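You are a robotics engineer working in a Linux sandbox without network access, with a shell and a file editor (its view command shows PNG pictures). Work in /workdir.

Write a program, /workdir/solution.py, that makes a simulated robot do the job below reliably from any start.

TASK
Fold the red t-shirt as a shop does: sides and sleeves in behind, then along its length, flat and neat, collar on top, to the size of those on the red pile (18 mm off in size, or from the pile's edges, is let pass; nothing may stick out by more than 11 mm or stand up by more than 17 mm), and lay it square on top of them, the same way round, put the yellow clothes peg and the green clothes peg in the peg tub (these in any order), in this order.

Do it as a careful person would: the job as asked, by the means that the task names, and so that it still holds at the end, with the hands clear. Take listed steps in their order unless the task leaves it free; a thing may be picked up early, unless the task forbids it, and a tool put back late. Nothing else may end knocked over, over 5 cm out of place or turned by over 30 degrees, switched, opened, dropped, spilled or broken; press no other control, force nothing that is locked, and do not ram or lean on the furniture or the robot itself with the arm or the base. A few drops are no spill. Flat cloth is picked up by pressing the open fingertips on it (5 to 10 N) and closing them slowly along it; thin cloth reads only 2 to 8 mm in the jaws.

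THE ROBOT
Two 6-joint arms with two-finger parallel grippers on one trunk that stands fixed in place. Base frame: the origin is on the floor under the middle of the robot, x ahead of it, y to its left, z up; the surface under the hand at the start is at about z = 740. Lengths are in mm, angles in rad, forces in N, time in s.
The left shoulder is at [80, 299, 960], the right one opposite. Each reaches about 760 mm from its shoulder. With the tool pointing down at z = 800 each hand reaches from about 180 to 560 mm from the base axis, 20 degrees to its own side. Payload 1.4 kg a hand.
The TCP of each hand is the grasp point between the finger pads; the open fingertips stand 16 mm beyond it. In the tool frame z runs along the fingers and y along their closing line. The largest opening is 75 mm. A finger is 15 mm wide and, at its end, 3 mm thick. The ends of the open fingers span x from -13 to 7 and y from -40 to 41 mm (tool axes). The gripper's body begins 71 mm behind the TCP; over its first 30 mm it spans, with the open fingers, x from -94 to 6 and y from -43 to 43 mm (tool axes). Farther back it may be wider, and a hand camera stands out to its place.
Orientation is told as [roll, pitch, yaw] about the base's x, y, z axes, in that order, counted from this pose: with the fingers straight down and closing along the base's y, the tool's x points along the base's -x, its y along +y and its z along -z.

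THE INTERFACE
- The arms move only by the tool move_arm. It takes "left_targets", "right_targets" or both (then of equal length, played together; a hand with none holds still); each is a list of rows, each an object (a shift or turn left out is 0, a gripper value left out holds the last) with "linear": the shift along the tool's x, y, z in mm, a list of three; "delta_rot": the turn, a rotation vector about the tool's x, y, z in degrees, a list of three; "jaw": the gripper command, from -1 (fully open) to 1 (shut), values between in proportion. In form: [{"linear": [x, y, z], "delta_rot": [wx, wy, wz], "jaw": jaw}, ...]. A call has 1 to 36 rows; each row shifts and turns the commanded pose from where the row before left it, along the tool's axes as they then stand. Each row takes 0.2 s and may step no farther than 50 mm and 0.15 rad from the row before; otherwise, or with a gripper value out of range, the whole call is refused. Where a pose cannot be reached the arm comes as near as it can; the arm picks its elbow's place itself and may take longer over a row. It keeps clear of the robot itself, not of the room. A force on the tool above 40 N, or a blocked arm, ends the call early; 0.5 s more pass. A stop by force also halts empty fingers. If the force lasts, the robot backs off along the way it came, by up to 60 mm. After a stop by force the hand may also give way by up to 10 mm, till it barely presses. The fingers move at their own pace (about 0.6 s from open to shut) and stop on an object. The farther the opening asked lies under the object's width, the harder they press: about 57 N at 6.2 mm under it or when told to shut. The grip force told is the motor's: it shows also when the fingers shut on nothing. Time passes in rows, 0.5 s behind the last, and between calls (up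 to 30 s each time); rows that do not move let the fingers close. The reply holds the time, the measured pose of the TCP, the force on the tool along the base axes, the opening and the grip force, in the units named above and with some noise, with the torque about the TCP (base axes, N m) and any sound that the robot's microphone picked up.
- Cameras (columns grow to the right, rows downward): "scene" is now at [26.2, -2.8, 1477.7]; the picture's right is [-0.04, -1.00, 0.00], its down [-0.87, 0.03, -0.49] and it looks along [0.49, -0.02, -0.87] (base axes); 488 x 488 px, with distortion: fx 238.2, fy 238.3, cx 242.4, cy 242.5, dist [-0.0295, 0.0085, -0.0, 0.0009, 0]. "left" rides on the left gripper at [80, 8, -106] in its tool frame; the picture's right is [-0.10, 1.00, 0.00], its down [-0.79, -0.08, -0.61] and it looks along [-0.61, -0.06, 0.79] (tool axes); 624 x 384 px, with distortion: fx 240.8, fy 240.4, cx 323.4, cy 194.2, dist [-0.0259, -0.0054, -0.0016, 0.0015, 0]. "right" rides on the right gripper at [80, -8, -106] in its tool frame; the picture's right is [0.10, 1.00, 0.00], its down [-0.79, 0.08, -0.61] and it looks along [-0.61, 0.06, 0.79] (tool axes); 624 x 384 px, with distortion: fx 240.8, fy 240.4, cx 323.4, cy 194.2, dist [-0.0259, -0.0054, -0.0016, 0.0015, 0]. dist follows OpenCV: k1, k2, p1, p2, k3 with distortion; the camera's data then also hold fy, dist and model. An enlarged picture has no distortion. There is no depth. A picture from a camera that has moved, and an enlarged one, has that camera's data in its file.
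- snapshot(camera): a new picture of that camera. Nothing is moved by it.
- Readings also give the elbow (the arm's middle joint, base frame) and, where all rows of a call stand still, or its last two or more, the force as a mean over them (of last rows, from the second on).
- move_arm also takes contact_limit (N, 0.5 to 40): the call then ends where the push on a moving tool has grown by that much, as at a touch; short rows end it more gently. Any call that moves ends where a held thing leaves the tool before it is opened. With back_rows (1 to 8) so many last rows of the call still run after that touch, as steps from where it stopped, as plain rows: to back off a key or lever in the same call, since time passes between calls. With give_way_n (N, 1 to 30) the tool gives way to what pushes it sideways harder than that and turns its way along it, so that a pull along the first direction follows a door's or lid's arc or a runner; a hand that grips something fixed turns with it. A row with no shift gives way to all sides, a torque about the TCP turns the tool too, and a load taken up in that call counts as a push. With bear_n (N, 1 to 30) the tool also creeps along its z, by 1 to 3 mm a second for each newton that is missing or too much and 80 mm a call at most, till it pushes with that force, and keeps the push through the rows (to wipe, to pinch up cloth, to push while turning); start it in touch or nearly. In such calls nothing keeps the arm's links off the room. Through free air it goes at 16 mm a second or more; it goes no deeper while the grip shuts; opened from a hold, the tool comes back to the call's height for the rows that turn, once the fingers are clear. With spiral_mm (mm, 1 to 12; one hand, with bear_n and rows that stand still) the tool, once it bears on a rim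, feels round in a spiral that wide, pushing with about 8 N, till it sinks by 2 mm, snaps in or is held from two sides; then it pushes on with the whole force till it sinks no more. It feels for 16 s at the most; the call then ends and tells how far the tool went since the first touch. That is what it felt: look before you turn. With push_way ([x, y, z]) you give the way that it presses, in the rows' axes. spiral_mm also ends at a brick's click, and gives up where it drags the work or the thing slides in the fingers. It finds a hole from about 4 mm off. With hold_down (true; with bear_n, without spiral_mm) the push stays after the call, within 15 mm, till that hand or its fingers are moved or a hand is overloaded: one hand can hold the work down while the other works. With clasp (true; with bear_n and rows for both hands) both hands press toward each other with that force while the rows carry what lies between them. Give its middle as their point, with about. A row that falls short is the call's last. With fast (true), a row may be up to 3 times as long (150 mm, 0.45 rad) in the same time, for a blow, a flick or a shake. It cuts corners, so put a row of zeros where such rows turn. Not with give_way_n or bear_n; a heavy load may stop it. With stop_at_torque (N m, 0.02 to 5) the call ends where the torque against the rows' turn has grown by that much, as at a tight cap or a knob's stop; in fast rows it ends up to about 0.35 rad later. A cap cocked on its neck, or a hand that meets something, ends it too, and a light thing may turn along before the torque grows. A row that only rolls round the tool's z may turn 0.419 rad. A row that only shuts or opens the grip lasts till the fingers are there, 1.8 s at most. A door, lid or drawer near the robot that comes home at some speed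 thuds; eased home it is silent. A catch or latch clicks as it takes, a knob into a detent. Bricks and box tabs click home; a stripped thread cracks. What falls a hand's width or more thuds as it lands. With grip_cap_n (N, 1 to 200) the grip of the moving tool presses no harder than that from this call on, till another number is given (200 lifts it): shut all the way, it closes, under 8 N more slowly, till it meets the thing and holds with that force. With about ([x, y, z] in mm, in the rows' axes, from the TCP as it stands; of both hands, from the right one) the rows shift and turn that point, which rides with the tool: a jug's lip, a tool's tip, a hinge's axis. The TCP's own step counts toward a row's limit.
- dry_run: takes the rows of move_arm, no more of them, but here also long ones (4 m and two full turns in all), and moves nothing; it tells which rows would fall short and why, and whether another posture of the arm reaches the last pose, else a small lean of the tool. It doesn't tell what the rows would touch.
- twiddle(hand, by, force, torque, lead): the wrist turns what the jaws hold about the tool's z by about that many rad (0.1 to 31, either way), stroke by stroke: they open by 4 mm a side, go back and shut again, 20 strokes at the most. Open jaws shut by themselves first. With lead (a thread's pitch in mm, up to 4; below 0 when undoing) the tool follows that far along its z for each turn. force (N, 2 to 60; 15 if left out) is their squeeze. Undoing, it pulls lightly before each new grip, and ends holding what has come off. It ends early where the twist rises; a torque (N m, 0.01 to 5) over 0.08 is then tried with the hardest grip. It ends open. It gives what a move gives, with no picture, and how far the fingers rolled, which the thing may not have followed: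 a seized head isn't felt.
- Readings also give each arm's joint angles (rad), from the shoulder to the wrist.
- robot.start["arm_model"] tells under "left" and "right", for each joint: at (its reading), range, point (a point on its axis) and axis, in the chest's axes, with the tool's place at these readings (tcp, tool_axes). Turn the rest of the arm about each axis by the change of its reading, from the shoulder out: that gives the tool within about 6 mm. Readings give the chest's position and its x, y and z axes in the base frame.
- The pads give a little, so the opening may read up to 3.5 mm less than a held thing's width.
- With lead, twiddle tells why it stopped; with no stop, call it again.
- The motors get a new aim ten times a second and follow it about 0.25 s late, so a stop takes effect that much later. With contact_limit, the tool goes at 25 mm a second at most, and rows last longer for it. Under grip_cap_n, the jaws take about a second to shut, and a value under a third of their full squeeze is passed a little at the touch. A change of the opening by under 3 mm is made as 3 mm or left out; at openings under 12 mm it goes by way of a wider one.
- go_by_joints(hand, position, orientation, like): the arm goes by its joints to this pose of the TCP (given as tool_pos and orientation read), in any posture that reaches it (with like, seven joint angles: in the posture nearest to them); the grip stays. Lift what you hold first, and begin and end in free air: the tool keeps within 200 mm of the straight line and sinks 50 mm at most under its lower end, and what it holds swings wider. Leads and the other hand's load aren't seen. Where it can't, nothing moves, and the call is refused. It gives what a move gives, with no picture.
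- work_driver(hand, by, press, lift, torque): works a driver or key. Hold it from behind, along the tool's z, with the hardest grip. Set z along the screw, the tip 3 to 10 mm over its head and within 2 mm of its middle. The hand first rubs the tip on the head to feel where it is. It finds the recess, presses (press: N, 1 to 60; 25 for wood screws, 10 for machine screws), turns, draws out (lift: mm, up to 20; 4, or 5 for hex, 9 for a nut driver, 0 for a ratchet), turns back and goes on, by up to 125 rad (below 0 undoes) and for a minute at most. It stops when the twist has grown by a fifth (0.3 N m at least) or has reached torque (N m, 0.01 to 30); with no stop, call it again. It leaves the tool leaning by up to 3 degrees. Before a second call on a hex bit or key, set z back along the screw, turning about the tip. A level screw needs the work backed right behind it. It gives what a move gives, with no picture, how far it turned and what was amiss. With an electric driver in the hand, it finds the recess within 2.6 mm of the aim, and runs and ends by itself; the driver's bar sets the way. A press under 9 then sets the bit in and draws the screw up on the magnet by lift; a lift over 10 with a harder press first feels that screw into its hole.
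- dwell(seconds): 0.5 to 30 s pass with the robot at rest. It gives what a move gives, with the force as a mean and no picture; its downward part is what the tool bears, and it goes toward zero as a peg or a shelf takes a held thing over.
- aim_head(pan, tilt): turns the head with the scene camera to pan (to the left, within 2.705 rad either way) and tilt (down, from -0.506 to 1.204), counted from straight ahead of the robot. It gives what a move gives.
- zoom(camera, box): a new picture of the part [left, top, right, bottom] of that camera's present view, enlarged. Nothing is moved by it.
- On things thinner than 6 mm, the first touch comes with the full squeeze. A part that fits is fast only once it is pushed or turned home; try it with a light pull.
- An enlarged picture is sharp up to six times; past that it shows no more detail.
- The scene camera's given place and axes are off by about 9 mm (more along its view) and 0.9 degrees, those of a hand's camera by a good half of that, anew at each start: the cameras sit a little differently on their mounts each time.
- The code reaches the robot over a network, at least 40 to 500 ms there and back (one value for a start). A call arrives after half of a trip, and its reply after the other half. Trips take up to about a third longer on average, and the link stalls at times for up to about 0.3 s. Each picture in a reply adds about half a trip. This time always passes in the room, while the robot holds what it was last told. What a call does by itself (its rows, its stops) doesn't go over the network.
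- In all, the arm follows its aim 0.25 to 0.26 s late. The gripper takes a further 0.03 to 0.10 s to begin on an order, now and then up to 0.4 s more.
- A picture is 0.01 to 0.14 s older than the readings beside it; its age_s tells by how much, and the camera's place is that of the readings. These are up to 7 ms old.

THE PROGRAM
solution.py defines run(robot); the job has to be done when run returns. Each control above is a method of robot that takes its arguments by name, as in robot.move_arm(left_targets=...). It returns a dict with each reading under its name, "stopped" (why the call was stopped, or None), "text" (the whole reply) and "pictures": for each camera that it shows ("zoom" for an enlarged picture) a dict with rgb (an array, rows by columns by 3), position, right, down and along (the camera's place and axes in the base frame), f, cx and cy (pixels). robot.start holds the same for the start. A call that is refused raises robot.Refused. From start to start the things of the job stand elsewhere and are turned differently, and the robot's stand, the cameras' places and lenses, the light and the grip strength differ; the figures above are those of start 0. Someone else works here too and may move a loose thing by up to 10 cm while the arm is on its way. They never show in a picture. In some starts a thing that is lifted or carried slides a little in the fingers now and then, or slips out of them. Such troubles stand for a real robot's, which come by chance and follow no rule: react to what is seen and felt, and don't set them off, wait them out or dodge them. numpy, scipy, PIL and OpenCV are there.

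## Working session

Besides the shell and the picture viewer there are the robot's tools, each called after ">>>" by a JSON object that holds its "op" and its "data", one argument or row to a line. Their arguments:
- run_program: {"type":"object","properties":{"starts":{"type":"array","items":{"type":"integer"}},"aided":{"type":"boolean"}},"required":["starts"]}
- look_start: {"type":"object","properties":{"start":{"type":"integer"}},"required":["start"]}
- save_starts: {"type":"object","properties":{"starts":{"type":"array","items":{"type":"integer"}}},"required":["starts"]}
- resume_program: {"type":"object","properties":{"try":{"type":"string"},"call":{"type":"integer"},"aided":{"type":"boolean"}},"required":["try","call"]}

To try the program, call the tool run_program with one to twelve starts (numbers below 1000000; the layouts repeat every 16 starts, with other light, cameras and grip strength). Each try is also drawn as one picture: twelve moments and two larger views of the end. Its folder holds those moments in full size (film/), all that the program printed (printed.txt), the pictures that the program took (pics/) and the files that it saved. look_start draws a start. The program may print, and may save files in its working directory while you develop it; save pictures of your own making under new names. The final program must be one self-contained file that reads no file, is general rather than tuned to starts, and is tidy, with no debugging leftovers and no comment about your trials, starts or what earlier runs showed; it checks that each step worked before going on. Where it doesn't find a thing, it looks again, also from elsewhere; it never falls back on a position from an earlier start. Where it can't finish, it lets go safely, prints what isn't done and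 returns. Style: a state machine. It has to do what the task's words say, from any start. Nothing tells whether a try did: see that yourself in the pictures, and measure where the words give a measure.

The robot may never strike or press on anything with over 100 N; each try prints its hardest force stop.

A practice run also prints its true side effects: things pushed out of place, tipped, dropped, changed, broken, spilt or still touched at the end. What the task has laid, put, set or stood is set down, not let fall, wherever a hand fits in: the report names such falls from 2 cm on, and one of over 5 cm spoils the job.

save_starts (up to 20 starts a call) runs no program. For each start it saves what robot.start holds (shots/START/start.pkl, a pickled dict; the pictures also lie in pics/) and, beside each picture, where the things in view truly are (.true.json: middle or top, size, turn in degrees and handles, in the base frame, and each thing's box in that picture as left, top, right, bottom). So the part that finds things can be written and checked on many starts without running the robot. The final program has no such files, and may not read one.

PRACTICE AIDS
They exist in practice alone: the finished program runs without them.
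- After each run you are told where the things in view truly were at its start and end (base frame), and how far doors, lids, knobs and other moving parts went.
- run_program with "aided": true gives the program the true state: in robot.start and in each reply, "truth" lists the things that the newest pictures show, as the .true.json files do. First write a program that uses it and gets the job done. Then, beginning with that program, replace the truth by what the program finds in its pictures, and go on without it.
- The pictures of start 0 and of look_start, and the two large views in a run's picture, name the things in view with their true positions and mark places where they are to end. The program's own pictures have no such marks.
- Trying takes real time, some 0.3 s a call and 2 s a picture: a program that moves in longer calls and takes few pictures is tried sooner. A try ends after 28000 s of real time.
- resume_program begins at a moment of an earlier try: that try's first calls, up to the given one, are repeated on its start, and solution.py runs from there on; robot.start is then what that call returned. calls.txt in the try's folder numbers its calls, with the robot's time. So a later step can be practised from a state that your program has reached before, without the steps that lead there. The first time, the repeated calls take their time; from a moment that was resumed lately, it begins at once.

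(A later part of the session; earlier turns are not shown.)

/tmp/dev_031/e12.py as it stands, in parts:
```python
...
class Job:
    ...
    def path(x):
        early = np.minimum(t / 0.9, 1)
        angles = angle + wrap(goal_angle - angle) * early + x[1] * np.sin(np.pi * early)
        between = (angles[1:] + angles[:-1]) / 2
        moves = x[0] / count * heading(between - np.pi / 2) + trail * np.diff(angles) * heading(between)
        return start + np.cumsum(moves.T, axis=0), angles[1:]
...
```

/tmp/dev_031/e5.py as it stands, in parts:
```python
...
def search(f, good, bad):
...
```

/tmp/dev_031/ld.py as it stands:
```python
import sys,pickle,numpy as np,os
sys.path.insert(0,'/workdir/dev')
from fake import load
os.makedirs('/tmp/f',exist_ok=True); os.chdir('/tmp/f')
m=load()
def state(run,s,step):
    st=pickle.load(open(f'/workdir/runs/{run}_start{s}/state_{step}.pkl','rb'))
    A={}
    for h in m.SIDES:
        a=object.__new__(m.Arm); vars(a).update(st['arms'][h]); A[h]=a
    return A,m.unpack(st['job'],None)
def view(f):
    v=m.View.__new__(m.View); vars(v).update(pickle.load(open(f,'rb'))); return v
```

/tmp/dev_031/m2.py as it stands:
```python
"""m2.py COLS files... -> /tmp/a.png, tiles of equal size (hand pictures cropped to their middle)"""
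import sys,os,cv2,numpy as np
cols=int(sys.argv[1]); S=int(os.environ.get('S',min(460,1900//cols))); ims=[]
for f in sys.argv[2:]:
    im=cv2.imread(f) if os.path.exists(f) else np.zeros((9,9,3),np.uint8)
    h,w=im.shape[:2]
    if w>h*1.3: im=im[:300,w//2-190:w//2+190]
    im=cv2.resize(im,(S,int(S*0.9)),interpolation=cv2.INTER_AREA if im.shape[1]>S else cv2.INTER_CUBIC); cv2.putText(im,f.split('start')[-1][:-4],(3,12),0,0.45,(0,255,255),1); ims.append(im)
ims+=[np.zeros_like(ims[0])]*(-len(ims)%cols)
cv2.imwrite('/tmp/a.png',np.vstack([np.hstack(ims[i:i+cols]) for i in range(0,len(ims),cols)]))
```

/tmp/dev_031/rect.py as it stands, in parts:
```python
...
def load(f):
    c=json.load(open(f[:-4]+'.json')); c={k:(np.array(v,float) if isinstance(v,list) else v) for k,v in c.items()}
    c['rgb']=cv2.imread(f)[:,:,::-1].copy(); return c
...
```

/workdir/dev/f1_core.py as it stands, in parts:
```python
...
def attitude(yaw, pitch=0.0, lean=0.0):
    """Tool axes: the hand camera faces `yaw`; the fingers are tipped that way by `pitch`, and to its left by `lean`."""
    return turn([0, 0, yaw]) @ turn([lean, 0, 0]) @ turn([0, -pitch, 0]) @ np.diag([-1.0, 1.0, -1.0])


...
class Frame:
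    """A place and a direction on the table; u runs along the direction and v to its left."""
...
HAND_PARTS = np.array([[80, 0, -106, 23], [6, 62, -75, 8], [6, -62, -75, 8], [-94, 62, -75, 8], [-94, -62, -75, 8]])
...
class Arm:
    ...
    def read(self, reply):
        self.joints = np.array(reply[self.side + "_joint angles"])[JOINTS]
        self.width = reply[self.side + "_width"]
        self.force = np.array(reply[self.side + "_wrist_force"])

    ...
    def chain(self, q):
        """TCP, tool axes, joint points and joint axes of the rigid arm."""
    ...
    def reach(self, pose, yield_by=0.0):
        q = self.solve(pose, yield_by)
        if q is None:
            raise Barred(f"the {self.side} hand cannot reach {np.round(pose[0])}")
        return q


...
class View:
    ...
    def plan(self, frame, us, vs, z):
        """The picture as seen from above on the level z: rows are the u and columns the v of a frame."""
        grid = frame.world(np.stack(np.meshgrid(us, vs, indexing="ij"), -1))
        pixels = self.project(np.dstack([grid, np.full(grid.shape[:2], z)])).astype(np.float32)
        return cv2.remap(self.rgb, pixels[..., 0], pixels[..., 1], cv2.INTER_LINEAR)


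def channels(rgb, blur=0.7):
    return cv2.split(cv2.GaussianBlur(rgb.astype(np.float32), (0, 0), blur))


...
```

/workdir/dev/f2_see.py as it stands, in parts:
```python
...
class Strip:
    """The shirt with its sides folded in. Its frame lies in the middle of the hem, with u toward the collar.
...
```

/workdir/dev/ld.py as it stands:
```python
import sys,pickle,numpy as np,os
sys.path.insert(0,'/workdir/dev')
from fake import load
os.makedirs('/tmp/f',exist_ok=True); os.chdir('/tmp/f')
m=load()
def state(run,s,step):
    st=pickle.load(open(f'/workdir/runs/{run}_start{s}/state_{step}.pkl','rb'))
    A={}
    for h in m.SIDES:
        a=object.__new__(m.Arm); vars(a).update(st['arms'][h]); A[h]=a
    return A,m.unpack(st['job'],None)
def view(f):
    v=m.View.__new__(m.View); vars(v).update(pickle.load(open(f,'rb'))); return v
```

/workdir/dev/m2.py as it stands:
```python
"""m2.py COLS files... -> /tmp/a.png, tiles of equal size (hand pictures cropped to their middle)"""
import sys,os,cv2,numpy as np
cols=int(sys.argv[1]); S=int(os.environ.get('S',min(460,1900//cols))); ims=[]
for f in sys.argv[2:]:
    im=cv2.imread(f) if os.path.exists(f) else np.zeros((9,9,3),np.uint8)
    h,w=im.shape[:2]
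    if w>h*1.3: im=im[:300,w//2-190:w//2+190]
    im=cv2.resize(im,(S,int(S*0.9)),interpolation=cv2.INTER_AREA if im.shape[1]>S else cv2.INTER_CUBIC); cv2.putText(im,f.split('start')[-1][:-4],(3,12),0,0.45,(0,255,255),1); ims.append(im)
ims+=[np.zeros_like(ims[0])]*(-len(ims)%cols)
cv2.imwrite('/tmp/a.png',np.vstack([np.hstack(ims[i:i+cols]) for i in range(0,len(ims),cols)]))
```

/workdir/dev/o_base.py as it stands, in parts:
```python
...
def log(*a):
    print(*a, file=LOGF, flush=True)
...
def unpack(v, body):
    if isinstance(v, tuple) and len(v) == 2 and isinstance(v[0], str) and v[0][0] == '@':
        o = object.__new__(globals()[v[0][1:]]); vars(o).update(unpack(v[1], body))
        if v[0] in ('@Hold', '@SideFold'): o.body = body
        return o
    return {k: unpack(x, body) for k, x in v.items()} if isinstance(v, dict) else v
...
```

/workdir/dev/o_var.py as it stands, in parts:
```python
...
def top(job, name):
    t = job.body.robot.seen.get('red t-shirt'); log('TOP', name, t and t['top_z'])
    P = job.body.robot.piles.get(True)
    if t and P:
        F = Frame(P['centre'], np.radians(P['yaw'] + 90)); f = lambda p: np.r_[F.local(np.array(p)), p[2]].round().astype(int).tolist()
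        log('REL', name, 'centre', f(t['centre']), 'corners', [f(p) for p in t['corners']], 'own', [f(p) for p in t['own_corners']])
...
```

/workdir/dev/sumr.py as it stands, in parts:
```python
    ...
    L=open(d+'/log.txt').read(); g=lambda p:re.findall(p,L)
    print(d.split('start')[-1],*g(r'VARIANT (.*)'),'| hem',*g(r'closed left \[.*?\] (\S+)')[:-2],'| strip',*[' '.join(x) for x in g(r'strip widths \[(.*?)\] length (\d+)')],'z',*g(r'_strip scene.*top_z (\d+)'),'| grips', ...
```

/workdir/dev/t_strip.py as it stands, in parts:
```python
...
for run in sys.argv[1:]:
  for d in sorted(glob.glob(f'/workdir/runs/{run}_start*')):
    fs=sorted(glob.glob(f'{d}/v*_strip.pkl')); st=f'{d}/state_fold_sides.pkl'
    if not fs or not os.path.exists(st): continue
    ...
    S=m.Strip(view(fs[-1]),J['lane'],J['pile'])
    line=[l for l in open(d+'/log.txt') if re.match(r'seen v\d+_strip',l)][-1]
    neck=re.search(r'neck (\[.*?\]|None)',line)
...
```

```bash
cd /workdir/dev; cat > t_bow.py <<'E'
import sys; sys.path.insert(0,'/workdir/dev')
from ld import *
import glob,re
np.set_printoptions(precision=1,suppress=True,linewidth=200)
m.log=lambda *a:None
for run in sys.argv[1:]:
  for d in sorted(glob.glob(f'/workdir/runs/{run}_start*'),key=lambda d:int(re.findall(r'\d+',d)[-1])):
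    fs=sorted(glob.glob(f'{d}/v*_strip.pkl')); st=f'{d}/state_fold_sides.pkl'
    if not fs or not os.path.exists(st): continue
    J=m.unpack(pickle.load(open(st,'rb'))['job'],None)
    S=m.Strip(view(fs[-1]),J['lane'],J['pile']); o=S.outline
    w=[np.ptp(o[abs(o[:,0]-u)<6,1]) for u in (15,80,245,400,440)]
    L=open(d+'/log.txt').read(); seg=L[L.index('===== take_shirt'):]; seg=seg[:seg.index('_strip')]
    def ws(h,side):
        if 'closed '+side not in seg: return []
        s=seg[seg.rindex('closed '+side):]
        first=float(re.match(r'closed \w+ \[.*?\] ([\d.]+)',s).group(1))
        return [first]+[float(x) for x in re.findall(h+r':w([\d.]+)',s) if float(x)<8]
    l,r=ws('l','left'),ws('r','right'); top=re.search(r'_strip .*top_z ([\d.]+)',L)
    pl=re.findall(r'pinch left \[.*?\] (\[.*?\])',seg)
    print(d[-12:].ljust(12),'L%2d'%(int(re.findall(r'\d+',d)[-1])%16),np.round(w).astype(int),'top',top and int(float(top.group(1))-740),'n',seg.count('closed left'),seg.count('closed right'),'l',l[:4],round(np.mean(l),2),'r',r[:3],round(np.mean(r),2),pl[-1])
E
python3 t_bow.py 031 032 033 034 036 039
```

```text
s/031_start0 L 0 [198 201 198 200 200] top 21 n 1 1 l [5.1, 3.0, 2.9, 2.9] 3.16 r [2.9, 2.9, 2.9] 2.9 [ -1.9 -20.1]
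s/031_start1 L 1 [207 194 201 203 201] top 28 n 1 1 l [3.1, 3.1, 2.9, 2.9] 2.87 r [2.6, 2.6, 2.6] 2.6 [ -4.5 -28.6]
s/031_start2 L 2 [171 184 209 213 214] top 37 n 1 1 l [1.9, 1.9, 1.9, 1.9] 1.9 r [2.8, 2.8, 2.5] 2.62 [11.3 -2.9]
s/031_start3 L 3 [200 198 203 204 205] top 23 n 1 1 l [5.2, 5.2, 3.0, 3.0] 3.63 r [3.0, 3.0, 3.0] 3.0 [ 6.4 -8.6]
s/031_start5 L 5 [235 206 197 192 197] top 26 n 2 1 l [3.4, 3.4, 3.2, 3.2] 3.26 r [2.9, 2.9, 2.7] 2.78 [-25.   17.2]
s/031_start6 L 6 [206 203 206 204 206] top 23 n 1 1 l [4.2, 4.2, 4.1, 4.1] 4.1 r [2.7, 2.7, 2.7] 2.68 [ 11.3 -28.6]
s/031_start7 L 7 [198 198 197 201 204] top 21 n 1 1 l [4.4, 4.4, 3.0, 3.0] 3.47 r [4.4, 2.6, 2.6] 2.96 [ -3.4 -28.6]
s/031_start8 L 8 [207 209 210 201 204] top 29 n 1 1 l [5.9, 3.1, 2.9, 2.9] 3.3 r [3.4, 3.4, 3.1] 3.22 [ -0.1 -11.5]
s/031_start9 L 9 [198 198 200 192 193] top 25 n 1 1 l [4.9, 3.1, 2.7, 2.7] 3.0 r [3.6, 3.4, 3.4] 3.4 [ -7.5 -28.6]
/031_start12 L12 [223 206 193 188 193] top 28 n 1 1 l [5.7, 2.9, 2.9, 2.9] 3.25 r [2.9, 2.9, 2.9] 2.78 [ 1.5 -0. ]
/031_start15 L15 [193 195 198 194 197] top 21 n 1 1 l [4.4, 4.1, 3.9, 3.9] 3.99 r [3.9, 3.7, 3.7] 3.74 [-1.1 -5.7]
/032_start32 L 0 [207 204 218 218 218] top 29 n 1 1 l [3.4, 3.4, 3.4, 3.4] 3.4 r [2.5, 2.5, 2.5] 2.5 [ -1.9 -20.1]
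/032_start33 L 1 [212 213 215 215 221] top 29 n 1 1 l [2.9, 2.9, 2.7, 2.6] 2.68 r [2.9, 2.7, 2.7] 2.74 [ -4.4 -28.6]
/032_start34 L 2 [218 216 212 197 192] top 29 n 1 1 l [5.4, 5.0, 3.2, 3.2] 3.77 r [2.6, 2.6, 2.6] 2.6 [ 5.8 -2.9]
/032_start37 L 5 [243 232 215 212 218] top 26 n 1 1 l [3.0, 3.0, 2.9, 2.9] 2.93 r [2.9, 2.9, 2.9] 2.9 [-24.8  14.3]
/032_start38 L 6 [217 204 206 210 210] top 29 n 1 1 l [3.0, 3.0, 2.9, 2.9] 2.9 r [3.0, 3.0, 2.9] 2.96 [ 11.7 -28.6]
/032_start40 L 8 [209 207 210 203 203] top 23 n 1 1 l [2.9, 2.7, 2.7, 2.7] 2.72 r [2.7, 2.7, 2.7] 2.7 [  0.1 -11.5]
/032_start43 L11 [218 219 221 219 214] top 25 n 1 1 l [3.1, 3.1, 2.9, 2.9] 2.96 r [2.7, 2.7, 2.6] 2.64 [  0.7 -11.5]
/032_start44 L12 [205 209 215 207 209] top 23 n 1 1 l [4.2, 4.1, 4.0, 4.0] 4.05 r [3.2, 3.2, 3.1] 3.14 [ 1.5 -0. ]
/032_start45 L13 [206 204 201 189 189] top 26 n 1 1 l [2.6, 2.6, 2.6, 2.6] 2.6 r [5.0, 3.0, 3.0] 3.4 [ -0.1 -11.5]
/032_start52 L 4 [210 213 219 218 221] top 27 n 1 1 l [5.1, 5.1, 2.7, 2.3] 3.3 r [2.7, 2.7, 2.7] 2.7 [27.  -8.6]
/032_start58 L10 [213 213 209 212 216] top 24 n 1 1 l [4.5, 4.2, 4.2, 4.2] 4.12 r [3.2, 3.2, 3.2] 3.2 [ 13.1 -28.6]
/033_start48 L 0 [201 203 203 198 198] top 22 n 1 1 l [5.3, 3.1, 2.9, 2.9] 2.96 r [2.7, 2.7, 2.6] 2.62 [ -2.3 -20.1]
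/033_start49 L 1 [206 201 198 204 206] top 23 n 1 1 l [3.0, 3.0, 2.8, 2.8] 2.73 r [2.8, 2.8, 2.8] 2.64 [  1.6 -28.6]
/033_start50 L 2 [212 210 207 203 203] top 20 n 1 1 l [5.2, 3.1, 3.1, 3.1] 3.26 r [3.8, 3.8, 3.8] 3.64 [12.  -5.7]
/033_start51 L 3 [200 200 200 203 206] top 26 n 1 1 l [5.1, 3.3, 3.0, 3.0] 3.12 r [3.3, 3.3, 3.0] 3.05 [ 0.4 -8.6]
/033_start53 L 5 [219 209 202 197 202] top 25 n 1 1 l [2.6, 2.6, 2.6, 2.6] 2.35 r [2.6, 2.6, 2.6] 2.6 [-25.3  14.3]
/033_start54 L 6 [204 198 198 204 207] top 20 n 1 1 l [5.0, 3.0, 3.0, 3.0] 2.98 r [2.8, 2.8, 2.8] 2.72 [ 11.5 -28.6]
/033_start55 L 7 [213 210 207 207 210] top 20 n 1 1 l [4.8, 4.6, 2.9, 2.9] 2.94 r [2.9, 2.6, 2.6] 2.63 [ -3.5 -28.6]
/033_start56 L 8 [231 222 219 213 214] top 26 n 1 1 l [3.2, 3.0, 3.0, 3.0] 2.96 r [3.0, 3.0, 3.0] 2.93 [ -0.1 -11.5]
/033_start60 L12 [205 198 192 189 196] top 26 n 1 1 l [3.0, 3.0, 3.0, 3.0] 2.85 r [2.7, 2.7, 2.7] 2.48 [ 1.8 -0. ]
/033_start62 L14 [201 200 207 209 210] top 25 n 1 1 l [3.1, 3.1, 2.9, 2.9] 2.76 r [2.8, 2.6, 2.6] 2.62 [ -0.9 -28.6]
/033_start68 L 4 [177 194 223 220 224] top 30 n 1 1 l [2.4, 2.4, 2.4, 2.4] 2.2 r [3.8, 2.4, 2.4] 2.53 [33.1 -8.6]
/034_start69 L 5 [228 222 225 218 221] top 30 n 2 2 l [3.2, 3.2, 3.2, 3.2] 3.11 r [3.5, 3.5, 3.5] 3.5 [-24.7  17.2]
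/034_start70 L 6 [201 207 216 216 215] top 25 n 1 1 l [4.4, 3.0, 3.0, 3.0] 3.17 r [3.0, 3.0, 2.6] 2.76 [ 11.3 -28.6]
/034_start72 L 8 [206 200 197 197 200] top 24 n 1 1 l [3.1, 3.1, 3.0, 3.0] 3.01 r [3.0, 3.0, 3.0] 2.96 [ -0.2 -11.5]
/034_start73 L 9 [194 197 195 194 196] top 21 n 1 1 l [3.7, 3.7, 3.6, 3.6] 3.53 r [3.9, 2.6, 2.6] 2.86 [ -2.  -28.6]
/034_start76 L12 [200 204 210 206 204] top 23 n 1 1 l [3.1, 3.1, 2.7, 2.7] 2.8 r [4.8, 3.1, 3.1] 3.44 [ 1.7 -0. ]
/034_start77 L13 [200 201 192 179 181] top 26 n 1 1 l [5.4, 2.9, 2.7, 2.7] 3.06 r [2.7, 2.7, 2.7] 2.7 [ -0.2 -11.5]
/034_start80 L 0 [197 195 191 182 179] top 27 n 1 1 l [4.2, 4.0, 4.0, 4.0] 3.97 r [3.6, 3.6, 3.6] 3.56 [ -2.1 -20.1]
/034_start81 L 1 [212 212 213 195 195] top 28 n 1 1 l [2.8, 2.8, 2.8, 2.8] 2.77 r [3.0, 3.0, 2.9] 2.94 [ -4.3 -28.6]
/034_start82 L 2 [197 195 194 192 195] top 21 n 1 1 l [5.3, 5.1, 2.9, 2.9] 3.56 r [2.9, 2.9, 2.9] 2.9 [11.5 -5.7]
/034_start83 L 3 [201 204 204 198 197] top 26 n 1 1 l [4.4, 4.2, 4.1, 4.1] 4.16 r [4.2, 4.1, 4.1] 4.12 [ 0.4 -8.6]
/034_start84 L 4 [203 207 219 228 230] top 28 n 1 1 l [3.7, 3.5, 3.4, 3.4] 3.47 r [4.2, 4.2, 4.0] 4.08 [27.2 -8.6]
/036_start79 L15 [198 204 201 191 189] top 27 n 1 1 l [5.3, 3.1, 2.9, 2.9] 3.09 r [2.6, 2.6, 2.6] 2.53 [-1.  -5.7]
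/036_start85 L 5 [209 206 198 197 195] top 24 n 1 1 l [2.8, 2.8, 2.8, 2.8] 2.8 r [3.1, 3.1, 3.1] 3.1 [-24.7  14.3]
/036_start86 L 6 [194 198 212 217 223] top 28 n 1 1 l [2.8, 2.8, 2.8, 2.8] 2.62 r [3.0, 2.8, 2.8] 2.82 [ 11.4 -28.6]
/036_start88 L 8 [206 201 204 209 208] top 25 n 1 1 l [4.8, 4.4, 4.4, 4.4] 4.32 r [4.4, 4.1, 4.1] 3.95 [ -0.3 -11.5]
/036_start91 L11 [200 197 195 194 197] top 26 n 1 1 l [4.5, 4.2, 4.2, 4.2] 4.04 r [3.9, 3.9, 3.9] 3.9 [  6.2 -11.5]
/036_start92 L12 [195 198 190 186 187] top 25 n 1 1 l [2.9, 2.9, 2.9, 2.9] 2.9 r [3.6, 3.4, 3.4] 3.31 [ 1.5 -0. ]
/036_start93 L13 [198 198 195 186 186] top 27 n 1 1 l [4.8, 3.3, 3.0, 3.0] 3.16 r [2.7, 2.7, 2.7] 2.7 [  5.6 -11.5]
/036_start96 L 0 [201 201 209 201 201] top 25 n 1 1 l [3.1, 3.1, 2.9, 2.9] 2.79 r [3.1, 3.1, 3.1] 2.99 [ -2.  -20.1]
/036_start97 L 1 [206 201 200 200 201] top 22 n 1 1 l [5.2, 2.9, 2.7, 2.5] 2.82 r [2.9, 2.7, 2.7] 2.68 [ -4.1 -28.6]
/036_start98 L 2 [200 198 194 189 190] top 26 n 1 1 l [3.2, 3.2, 3.1, 3.1] 3.1 r [2.8, 2.8, 2.8] 2.67 [11.7 -5.7]
/036_start99 L 3 [198 198 206 206 209] top 27 n 1 1 l [3.0, 3.0, 3.0, 3.0] 2.95 r [2.7, 2.7, 2.7] 2.7 [ 0.2 -8.6]
036_start100 L 4 [212 185 198 201 198] top 24 n 2 1 l [3.6, 3.6, 3.3, 3.3] 3.35 r [4.2, 3.9, 3.9] 3.93 [33.2 -5.7]
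039_start130 L 2 [168 183 198 189 194] top 44 n 1 1 l [2.6, 2.6, 2.6, 2.6] 2.6 r [4.0, 4.0, 4.0] 4.0 [11.5 -5.7]
039_start131 L 3 [192 194 192 188 191] top 28 n 1 1 l [3.1, 3.1, 3.1, 3.1] 3.06 r [2.8, 2.8, 2.8] 2.8 [ 0.7 -8.6]
039_start132 L 4 [205 194 194 197 198] top 26 n 2 1 l [5.3, 3.4, 3.4, 3.4] 3.72 r [2.7, 2.7, 2.7] 2.7 [32.8 -5.7]
039_start133 L 5 [221 207 188 180 177] top 27 n 1 1 l [2.8, 2.8, 2.5, 2.5] 2.59 r [3.1, 3.1, 3.1] 3.02 [-24.7  14.3]
039_start134 L 6 [203 198 204 204 206] top 23 n 1 1 l [3.0, 3.0, 3.0, 3.0] 3.0 r [3.2, 3.2, 3.2] 3.2 [ 11.3 -28.6]
039_start135 L 7 [204 203 198 197 197] top 25 n 1 1 l [3.0, 3.0, 2.6, 2.6] 2.73 r [2.6, 2.6, 2.6] 2.6 [ -3.4 -28.6]
039_start137 L 9 [206 203 197 197 197] top 26 n 1 1 l [3.1, 3.1, 2.8, 2.8] 2.88 r [3.8, 3.8, 3.8] 3.8 [  3.7 -28.6]
039_start138 L10 [192 189 189 183 185] top 27 n 1 1 l [2.7, 2.7, 2.5, 2.5] 2.57 r [2.7, 2.7, 2.7] 2.62 [ 13.  -28.6]
039_start139 L11 [201 198 191 189 190] top 27 n 1 1 l [3.1, 3.1, 3.0, 3.0] 3.0 r [2.9, 2.9, 2.9] 2.9 [  0.7 -11.5]
039_start140 L12 [200 197 190 190 195] top 25 n 1 1 l [3.0, 3.0, 2.8, 2.8] 2.88 r [4.2, 4.1, 4.0] 4.02 [ 1.1 -0. ]
039_start141 L13 [204 197 190 186 183] top 28 n 1 1 l [3.0, 3.0, 3.0, 3.0] 3.0 r [3.0, 3.0, 3.0] 3.0 [  0.3 -11.5]
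039_start142 L14 [192 194 195 183 183] top 27 n 1 1 l [3.4, 3.4, 3.2, 3.2] 3.24 r [2.6, 2.6, 2.6] 2.6 [ -0.4 -28.6]
```

```bash
cd /workdir; for d in 032_start52 033_start68 034_start84 036_start100 039_start132 034_start69 031_start5 039_start133 031_start2 039_start130; do echo "== $d $(grep -h -o 'shirt \[.*' runs/$d/log.txt | head -1 | cut -c1-30)"; awk '/===== take_shirt/{f=1} /===== fold_sides/{f=0} f' runs/$d/log.txt | grep -E "^(pinch|closed) left|fall short" | cut -c1-250; done
```

```text
== 032_start52 shirt [ 227.4 -296.1] -1.63604
pinch left [ 243.4 -190.1  743.5] [27.  -8.6]
closed left [-1.   1.3  2.3] 5.1 [-1.   0.3  8.1]
== 033_start68 shirt [ 228.6 -298.2] -1.27272
pinch left [ 243.9 -194.5  743.5] [33.1 -8.6]
closed left [-2.8  3.2  1.9] 2.4 [-2.   2.9 10.2]
== 034_start84 shirt [ 227.7 -296.9] -1.48478
pinch left [ 243.4 -193.2  743.5] [27.2 -8.6]
closed left [-2.5  2.1  1.5] 3.7 [ 0.4 -0.9  7.9]
== 036_start100 shirt [ 230.9 -298. ] -1.19124
pinch left [ 246.1 -194.3  743.5] [33.2 -8.6]
closed left [-3.1 -0.7  2.8] 1.8 [ 1.4 -3.   9.2]
pinch left [ 250.1 -194.4  743.2] [33.2 -5.7]
closed left [-0.2  2.1  1.6] 3.6 [ 1.5 -0.8 11.3]
== 039_start132 shirt [ 227.6 -297.4] -1.54992
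pinch left [ 243.4 -193.8  743.5] [32.8 -8.6]
closed left [-3.5  1.   2.1] 2.7 [-0.4 -0.7  9.9]
pinch left [ 247.4 -193.9  743.2] [32.8 -5.7]
closed left [ 0.1 -1.5  1.6] 5.3 [-0.9  2.1 10.3]
== 034_start69 shirt [ 281.1 -285.7] -1.74619
pinch left [ 297.3 -182.2  744.2] [-24.7  14.3]
closed left [-4.3  6.  -0.3] 1.5 [ 1.3 -0.5  8.7]
pinch left [ 305.3 -182.4  744.6] [-24.7  17.2]
closed left [-0.9  7.4 -0.1] 3.2 [-0.5  0.8 10.5]
== 031_start5 shirt [ 281.4 -285.5] -2.12859
pinch left [ 310.2 -184.   744.6] [-19.3  17.2]
closed left [-11.8   2.6   1.7] 0.0 [ 0.8  0.2 10.1]
pinch left [ 306.2 -183.8  744.6] [-25.   17.2]
closed left [-0.1 -2.1  1.2] 3.4 [-0.9  0.4 10.2]
== 039_start133 shirt [ 278.6 -284.8] -1.82184
pinch left [ 298.9 -181.4  744.2] [-24.7  14.3]
closed left [-2.3  4.1  1. ] 2.8 [-1.2  1.7  9.3]
== 031_start2 shirt [ 245.8 -266.4] -0.19696
pinch left [ 263.2 -163.9  742.8] [11.3 -2.9]
closed left [-3.6  0.7  1.7] 1.9 [-0.4  0.5  9.3]
== 039_start130 shirt [ 249.  -265.8] 0.067536
pinch left [ 261.8 -161.8  743.2] [11.5 -5.7]
closed left [-1.5  0.5  0.7] 2.6 [-1.1  2.6  9.6]
```

```bash
cd /workdir/dev; grep -h "fall short" ../runs/039_start138/log.txt | grep "#" | cut -c1-420 | head -3; cat ld.py; cat > /tmp/q.py <<'E'
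import sys; sys.path.insert(0,'/workdir/dev')
from ld import *
np.set_printoptions(precision=1,suppress=True,linewidth=200)
S=pickle.load(open('/workdir/runs/039_start138/state_put_pegs.pkl','rb'))
a=object.__new__(m.Arm); vars(a).update(S['arms']['left'])
print(np.degrees(a.offset))
tool=m.attitude(np.radians(-128.8),np.radians(17.2))
for h in (75,60,30,0):
    q=a.reach((np.array([223.9,84.6,741.8+h]),tool),1.8); tcp,T,P,_=a.chain(q)
    print(h,np.degrees(q),tcp,'\n',(tcp+m.HAND_PARTS[:,:3]@T.T).round().tolist(),P[2:].round().tolist())
E
python3 /tmp/q.py; cat clear2.py | head -60; cat t_fake.py
```

```text
  #264 t=315.3 dry_run 8    left hand would fall short: row 1, 2, 3, 4, 5, 6 (row 1: the arm would meet the robot's body; short by 8.0 mm and 0.0 rad; no clear posture reaches the last pose from here; it does with the tool turned by [0.314, 0.401, -0.157] rad about the base axes)
  #282 t=333.5 dry_run 8    left hand would fall short: row 1, 2, 3, 4, 5, 6 (row 1: the arm would meet the robot's body; short by 10.0 mm and 0.017 rad; no clear posture reaches the last pose from here; it does with the tool turned by [-0.07, 0.506, -0.105] rad about the base axes)
  #300 t=350.9 dry_run 8    left hand would fall short: row 2, 3, 4, 5, 6 (row 2: the arm would meet the robot's body; short by 20.0 mm and 0.017 rad; no clear posture reaches the last pose from here; it does with the tool turned by [0.314, 0.401, -0.157] rad about the base axes)
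import sys,pickle,numpy as np,os
sys.path.insert(0,'/workdir/dev')
from fake import load
os.makedirs('/tmp/f',exist_ok=True); os.chdir('/tmp/f')
m=load()
def state(run,s,step):
    st=pickle.load(open(f'/workdir/runs/{run}_start{s}/state_{step}.pkl','rb'))
    A={}
    for h in m.SIDES:
        a=object.__new__(m.Arm); vars(a).update(st['arms'][h]); A[h]=a
    return A,m.unpack(st['job'],None)
def view(f):
    v=m.View.__new__(m.View); vars(v).update(pickle.load(open(f,'rb'))); return v
[-2.2 -0.3 -0.6  0.3 -0.6 -2.9]
75 [ 52.4   7.8 130.9  37.6  73.7 -75.1] [218.3  84.9 831.3] 
 [[285.0, 169.0, 910.0], [284.0, 68.0, 901.0], [187.0, 144.0, 902.0], [225.0, -8.0, 929.0], [128.0, 69.0, 931.0]] [[94.0, 256.0, 1222.0], [220.0, 92.0, 1077.0], [247.0, 57.0, 1006.0], [216.0, 80.0, 969.0]]
60 [ 52.4  10.  132.5  33.8  73.7 -75.1] [218.2  85.  816.3] 
 [[285.0, 169.0, 895.0], [284.0, 68.0, 886.0], [187.0, 144.0, 887.0], [225.0, -8.0, 914.0], [128.0, 69.0, 916.0]] [[100.0, 248.0, 1220.0], [220.0, 92.0, 1062.0], [247.0, 57.0, 991.0], [216.0, 81.0, 954.0]]
30 [ 52.4  15.  135.2  26.1  73.7 -75.1] [218.   85.3 786.4] 
 [[285.0, 169.0, 865.0], [284.0, 68.0, 856.0], [187.0, 145.0, 857.0], [225.0, -8.0, 885.0], [128.0, 69.0, 886.0]] [[114.0, 230.0, 1215.0], [220.0, 92.0, 1032.0], [247.0, 57.0, 961.0], [216.0, 81.0, 924.0]]
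0 [ 52.4  20.9 137.   18.5  73.7 -75.1] [217.8  85.5 756.6] 
 [[285.0, 169.0, 835.0], [284.0, 68.0, 826.0], [186.0, 145.0, 827.0], [225.0, -7.0, 855.0], [128.0, 69.0, 856.0]] [[129.0, 210.0, 1207.0], [220.0, 92.0, 1002.0], [247.0, 57.0, 931.0], [216.0, 81.0, 895.0]]
import sys; sys.path.insert(0,'/workdir/dev')
from clear import *
def bodygap(arm,q,P,which=False):
    a,i=spheres(arm,q); k=i>=2; a,i=a[k],i[k]
    rad=np.r_[0,0,P[:6]][i]
    tcp,tool,p,ax=arm.chain(q)
    e=np.c_[a[:,0]-P[6],np.abs(a[:,1])-P[11],a[:,2]-P[7]]; plate=np.linalg.norm(np.maximum(e,0),axis=1)+np.minimum(e.max(1),0)-rad
    col=np.linalg.norm(a-np.c_[np.tile(arm.base+[P[10],0],(len(a),1)),np.clip(a[:,2],800,960)],axis=1)-rad-P[8]
    seg=p[2]-p[1]; t=np.clip((a-p[1])@seg/(seg@seg),0,1); up=np.linalg.norm(a-p[1]-t[:,None]*seg,axis=1)-rad-P[9]; up[i<3]=999
    M=np.c_[plate,col,up]; k=np.unravel_index(M.argmin(),M.shape)
    return (M.min(),NAMES[i[k[0]]],('plate','col','upper')[k[1]]) if which else M.min()
P0=np.array([47,43,30,20,20,15,165,838,60,45,0.,490])
if __name__=='__main__':
    from t_probe import *
    H=[];F=[]
    for A,k,Q,f,t in D:
        if k=='body':
            s=list(Q)[0]
            if f and f[0]==1: continue
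            if f: H.append((A[s],Q[s][f[0]-1],f[1]))
            else: F.append((A[s],Q[s][-1]))
    print(Counter(h[2] for h in H),len(F))
    r=least_squares(lambda r:np.r_[[bodygap(h[0],h[1],r)+5 for h in H],[min(0,bodygap(*h,r)) for h in F],(r-P0)/5],P0,loss='soft_l1',f_scale=5).x; print(r)
    G=[bodygap(h[0],h[1],r,True) for h in H]; print(np.percentile([g[0] for g in G],[0,5,25,50,75,95,100])); print(Counter(g[1:] for g in G))
    for g,h in zip(G,H):
        if abs(g[0]+5)>18: tcp,tool=h[0].chain(h[1])[:2]; print(round(g[0]),g[1:],h[0].side,tcp,tool[:,2]*10,tool[:,0]*10,h[1],h[2])
    print(np.sort([bodygap(*h,r) for h in F]))
import sys; sys.path.insert(0,'/workdir/dev')
from fake import *
from layouts import PILE
import clear, clear2
PILE.update({3:(403,-647,1),10:(340,-651,16),11:(483,-656,7),13:(397,-600,-10),1:(358,-585,5),7:(347,-588,-12),9:(362,-474,13),14:(362,-510,6),8:(361,-420,2)})
RAD=np.array([45,45,47,43,22,14,13,15.]); BP=np.array([55.6,17,17,1,1,13.6,184,876,70,62,0,470])
os.makedirs('/tmp/f',exist_ok=True); os.chdir('/tmp/f'); open('log.txt','w')
m=load(); del sys.modules['sol']
class F(Fake):
    def move_arm(s,**k):
        n=max(len(k.get(h+'_targets',[])) for h in s.A); G=[]
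        for i in range(n):
            r=Fake.move_arm(s,**{a:v[i:i+1] for a,v in k.items() if a.endswith('targets')}); s.r['time_s']-=0.5
            q={h:np.array(r[h+'_joint angles'])[m.JOINTS] for h in s.A}
            G.append(min([clear.gap(s.A,q['left'],q['right'],RAD,True)]+[(lambda g:(g[0]+8,h+' '+g[1],g[2]))(clear2.bodygap(s.A[h],q[h],BP,True)) for h in s.A])+(i,))
            B=s.A['left'].bulk(q['left']); fr=(B[:,1]+B[:,3]-W['fridge'])[B[:,0]+B[:,3]>270].max(initial=-99)
            if fr>-20: G.append((-fr,'fridge','',i))
        s.r['time_s']+=0.5
        for h in s.A:
            if s.r[h+'_width']<=3: s.r[h+'_width']=18 if W.get('peg') else 6.5
        g=min(G); fr=sys._getframe(1); names=[]
        while fr:
            if fr.f_code.co_filename.endswith('solution.py') and fr.f_code.co_name not in ('g','send','run','follow'): names.append(f'{fr.f_code.co_name}:{fr.f_lineno}')
            fr=fr.f_back
        if g[0]<LIM: print('   gap',round(g[0]),*g[1:],n,*names)
        return dict(s.r)
LIM=float(os.environ.get('LIM',9)); W={}
fr=lambda t:m.Frame(t['centre'],np.radians(t['yaw']))
slide0,grip0=m.slide,m.Body.grip
def slide(body,a,b,*k): slide0(body,a,b,*k); W['pile']=b
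def grip(body,sides,opening,**k):
    if k.get('grip_cap_n')==m.PEG_GRIP:
        p=body.arms['left'].goal()[0]; W['peg']=min(m.PEGS,key=lambda c:np.linalg.norm(W[c].origin-p[:2]))
    elif W.get('peg'):
        p,R=body.arms['left'].goal(); W[W.pop('peg')]=m.Frame(p,m.facing(R)[0])
    return grip0(body,sides,opening,**k)
shove0=m.shove
def shove(body,a,b,*k):
    W["pile"]=shove0(body,a,b,*k); return W['pile']
m.shove=shove
m.slide,m.Body.grip=slide,grip; m.save_view=lambda *a:0
for s in map(int,sys.argv[1:]):
    st=pickle.load(open(f'/workdir/shots/{s}/start.pkl','rb'))
    T={}
    for f in glob.glob(f'/workdir/shots/{s}/pics/*.true.json'):
        for t in json.load(open(f))['things']: T[t['name']]=t
    p=PILE.get(s%16,(420,-660,0)); T['red t-shirt'].setdefault('top_z',0); T['folded red t-shirt']=dict(name='folded red t-shirt',centre=[p[0],p[1],771],yaw=p[2]-90)
    st['truth']=list(T.values())+[dict(name='folded red t-shirt',centre=[p[0],p[1],750],yaw=p[2]-90)]; t=T['red t-shirt']; hem=np.array(t['own_corners'])[:2,:2].mean(0)
    W.clear(); W.update(pile=m.Frame(p,np.radians(p[2])),fridge=T['peg tub']['centre'][1]+260,**{c:fr(T[c+' clothes peg']) for c in m.PEGS})
    m.find_flat_shirt=lambda v: m.Frame(hem,m.bearing(np.array(t['neck'][:2])-hem))
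    m.Eyes.fit_arms=lambda self,shots,shirt:(shirt,0); m.Eyes.fit_scene=lambda *a:0; m.Eyes.fit_mount=lambda *a:0
    m.survey_poses=lambda *a:[]
    m.fit_pattern=lambda v,o,g,*a:(g,1)
    m.find_pile=lambda *a:W['pile']; m.find_tub=lambda v:fr(T['peg tub']); m.find_peg=lambda v,c:W[c]
    m.find_load=lambda *a:m.Outline([m.rectangle(85,85)+[-35,0]]); m.find_loaded_pile=lambda *a:W["pile"]
    def outline(view,z,pile=None):
        job=m.JOB[0]
        if z>760: return m.rim(W['pile'],m.PILE)
        P=m.Outline([m.SHIRT]).points; P[:,1]=np.clip(P[:,1],-105,105)
        return job.lane.world(P+[0,3])
    m.cloth_outline=outline
    try: print(s); m.run(F(m,st))
    except Exception as e:
        import traceback; print(s,traceback.format_exc()[-500:])
```

```bash
cd /workdir/dev; python3 m2.py 2 ../runs/039_start142/v17_green_peg.jpg ../runs/039_start142/v21_green_peg.jpg; grep -h "would meet\|would fall" ../runs/0[2-3]*/log.txt | grep "#" | sed 's/.*dry_run//' | cut -c1-140 | sort | uniq -c | sort -rn | head
```

```text
      2  8    right hand would fall short: row 6 (row 6: the arm would meet the robot's body; short by 5.0 mm and 0.0 rad; no clear posture reaches 
      1  9    right hand would fall short: row 6, 7 (row 6: the arm would meet the robot's body; short by 9.0 mm and 0.0 rad; no clear posture reach
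      1  9    right hand would fall short: row 6, 7 (row 6: the arm would meet the robot's body; short by 7.0 mm and 0.0 rad; no clear posture reach
      1  9    right hand would fall short: row 6, 7 (row 6: the arm would meet the robot's body; short by 4.0 mm and 0.0 rad; no clear posture reach
      1  9    right hand would fall short: row 6, 7 (row 6: the arm would meet the robot's body; short by 12.0 mm and 0.0 rad; no clear posture reac
      1  8    right hand would fall short: row 6 (row 6: the arm would meet the robot's body; short by 15.0 mm and 0.0 rad; no clear posture reaches
      1  8    left hand would fall short: row 2, 3, 4, 5, 6 (row 2: the arm would meet the robot's body; short by 20.0 mm and 0.017 rad; no clear po
      1  8    left hand would fall short: row 1, 2, 3, 4, 5, 6 (row 1: the arm would meet the robot's body; short by 9.0 mm and 0.017 rad; no clear 
      1  8    left hand would fall short: row 1, 2, 3, 4, 5, 6 (row 1: the arm would meet the robot's body; short by 8.0 mm and 0.0 rad; no clear po
      1  8    left hand would fall short: row 1, 2, 3, 4, 5, 6 (row 1: the arm would meet the robot's body; short by 10.0 mm and 0.017 rad; no clear
```

View /tmp/a.png

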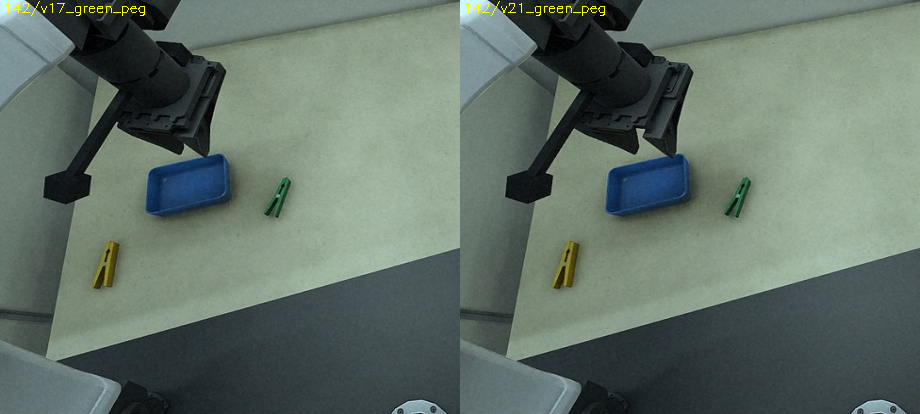

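```bash
cd /workdir/dev; cat > t_col.py <<'E'
import sys; sys.path.insert(0,'/workdir/dev')
from ld import *
import glob,re,cv2
np.set_printoptions(precision=2,suppress=True,linewidth=200)
R={}
for d in sorted(glob.glob('/workdir/runs/0[23]*_start*')):
    if not os.path.exists(d+'/log.txt'): continue
    for l in open(d+'/log.txt'):
        k=re.match(r'seen (v\d+_(green_peg|yellow_peg|tub)) (\w+) \[\s*([-\d.]+)\s+([-\d.]+)\s*\] ([-\d.]+) ERR \[\s*([-\d.]+)\s+([-\d.]+)',l)
        if not k or abs(float(k[7]))+abs(float(k[8]))>25: continue
        v=view(f'{d}/{k[1]}.pkl'); F=m.Frame((float(k[4]),float(k[5])),np.radians(float(k[6])))
        if k[2]=='tub': im=v.plan(F,np.arange(-55,55,1.5),np.arange(-38,38,1.5),780)
        else: im=v.plan(F,np.arange(-33,33,1.5),np.arange(-6,6.1,1.5),752)
        r,g,b=[c.ravel()+1 for c in m.channels(im)]
        big=v.plan(F,np.arange(-130,130,3.),np.arange(-130,130,3.),740); rr,gg,bb=[c.ravel()+1 for c in m.channels(big)]
        t=(gg>np.percentile(gg,55))&(gg>0.7*rr)&(bb<1.3*rr)&(bb>0.5*gg)
        if t.sum()<50: continue
        R.setdefault((k[2],k[3]),[]).append([np.median(g/r),np.median(b/g),np.median(g),np.median(gg[t]/rr[t]),np.median(bb[t]/gg[t]),np.median(gg[t]),int(re.findall(r'\d+',d)[-1])])
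for k,v in sorted(R.items()):
    v=np.array(v); print(k,len(v),' g/r b/g g | table g/r b/g g')
    for p in (0,2,50,98,100): print('  ',p,np.percentile(v[:,:6],p,axis=0))
    print('   rel',np.percentile(v[:,0]/v[:,3],[0,2,50,98,100]),np.percentile(v[:,1]/v[:,4],[0,2,50,98,100]))
pickle.dump(R,open('/tmp/col.pkl','wb'))
E
python3 t_col.py
```

```text
('green_peg', 'hand') 210  g/r b/g g | table g/r b/g g
   0 [  1.34   0.55  34.48   0.84   0.71 100.68]
   2 [  1.38   0.58  40.21   0.85   0.75 109.41]
   50 [  1.61   0.67  68.56   0.91   0.81 157.48]
   98 [  1.97   0.78 117.85   0.98   0.87 219.59]
   100 [  1.99   0.87 128.62   1.     0.88 255.17]
   rel [1.51 1.53 1.76 2.1  2.12] [0.7  0.72 0.82 0.95 1.01]
('green_peg', 'scene') 169  g/r b/g g | table g/r b/g g
   0 [  1.29   0.59  69.56   0.83   0.74 120.42]
   2 [  1.34   0.59  72.53   0.85   0.76 128.46]
   50 [  1.56   0.66 119.68   0.92   0.82 174.62]
   98 [  1.98   0.74 172.31   0.99   0.88 229.15]
   100 [  2.12   0.76 192.8    1.02   0.92 255.54]
   rel [1.44 1.49 1.7  2.16 2.25] [0.74 0.74 0.82 0.86 0.87]
('tub', 'hand') 193  g/r b/g g | table g/r b/g g
   0 [  1.14   1.05  23.04   0.84   0.72 100.98]
   2 [  1.19   1.11  26.41   0.87   0.73 110.41]
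   50 [  1.42   1.32  51.4    0.91   0.81 146.32]
   98 [  1.72   1.59  91.8    0.98   0.87 194.87]
   100 [  1.77   1.66 101.67   0.98   0.88 223.21]
   rel [1.26 1.33 1.55 1.83 1.9 ] [1.32 1.38 1.64 1.93 1.94]
('tub', 'scene') 116  g/r b/g g | table g/r b/g g
   0 [  0.96   0.97  32.16   0.83   0.72 125.28]
   2 [  1.43   1.29  53.4    0.84   0.76 131.64]
   50 [  1.62   1.49  82.46   0.92   0.81 163.12]
   98 [  1.84   1.6  116.21   0.98   0.87 212.09]
   100 [  1.9    1.61 143.57   1.     0.87 254.85]
   rel [1.07 1.58 1.79 1.95 2.01] [1.22 1.7  1.83 1.95 1.96]
('yellow_peg', 'hand') 146  g/r b/g g | table g/r b/g g
   0 [  0.7    0.26  41.15   0.85   0.72 109.25]
   2 [  0.72   0.29  45.72   0.85   0.75 115.88]
   50 [  0.79   0.39  69.06   0.91   0.81 157.44]
   98 [  0.86   0.57 140.38   0.98   0.88 199.46]
   100 [  0.88   0.63 164.68   0.98   0.89 228.93]
   rel [0.82 0.83 0.86 0.93 0.94] [0.32 0.36 0.47 0.66 0.79]
('yellow_peg', 'scene') 170  g/r b/g g | table g/r b/g g
   0 [  0.75   0.25  81.01   0.83   0.74 118.21]
   2 [  0.76   0.28  86.93   0.84   0.75 126.5 ]
   50 [  0.81   0.36 126.99   0.92   0.81 168.7 ]
   98 [  0.91   0.42 172.61   1.01   0.88 210.46]
   100 [  0.97   0.44 203.42   1.12   0.9  255.3 ]
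   rel [0.86 0.86 0.89 0.91 0.92] [0.34 0.34 0.44 0.53 0.54]
```

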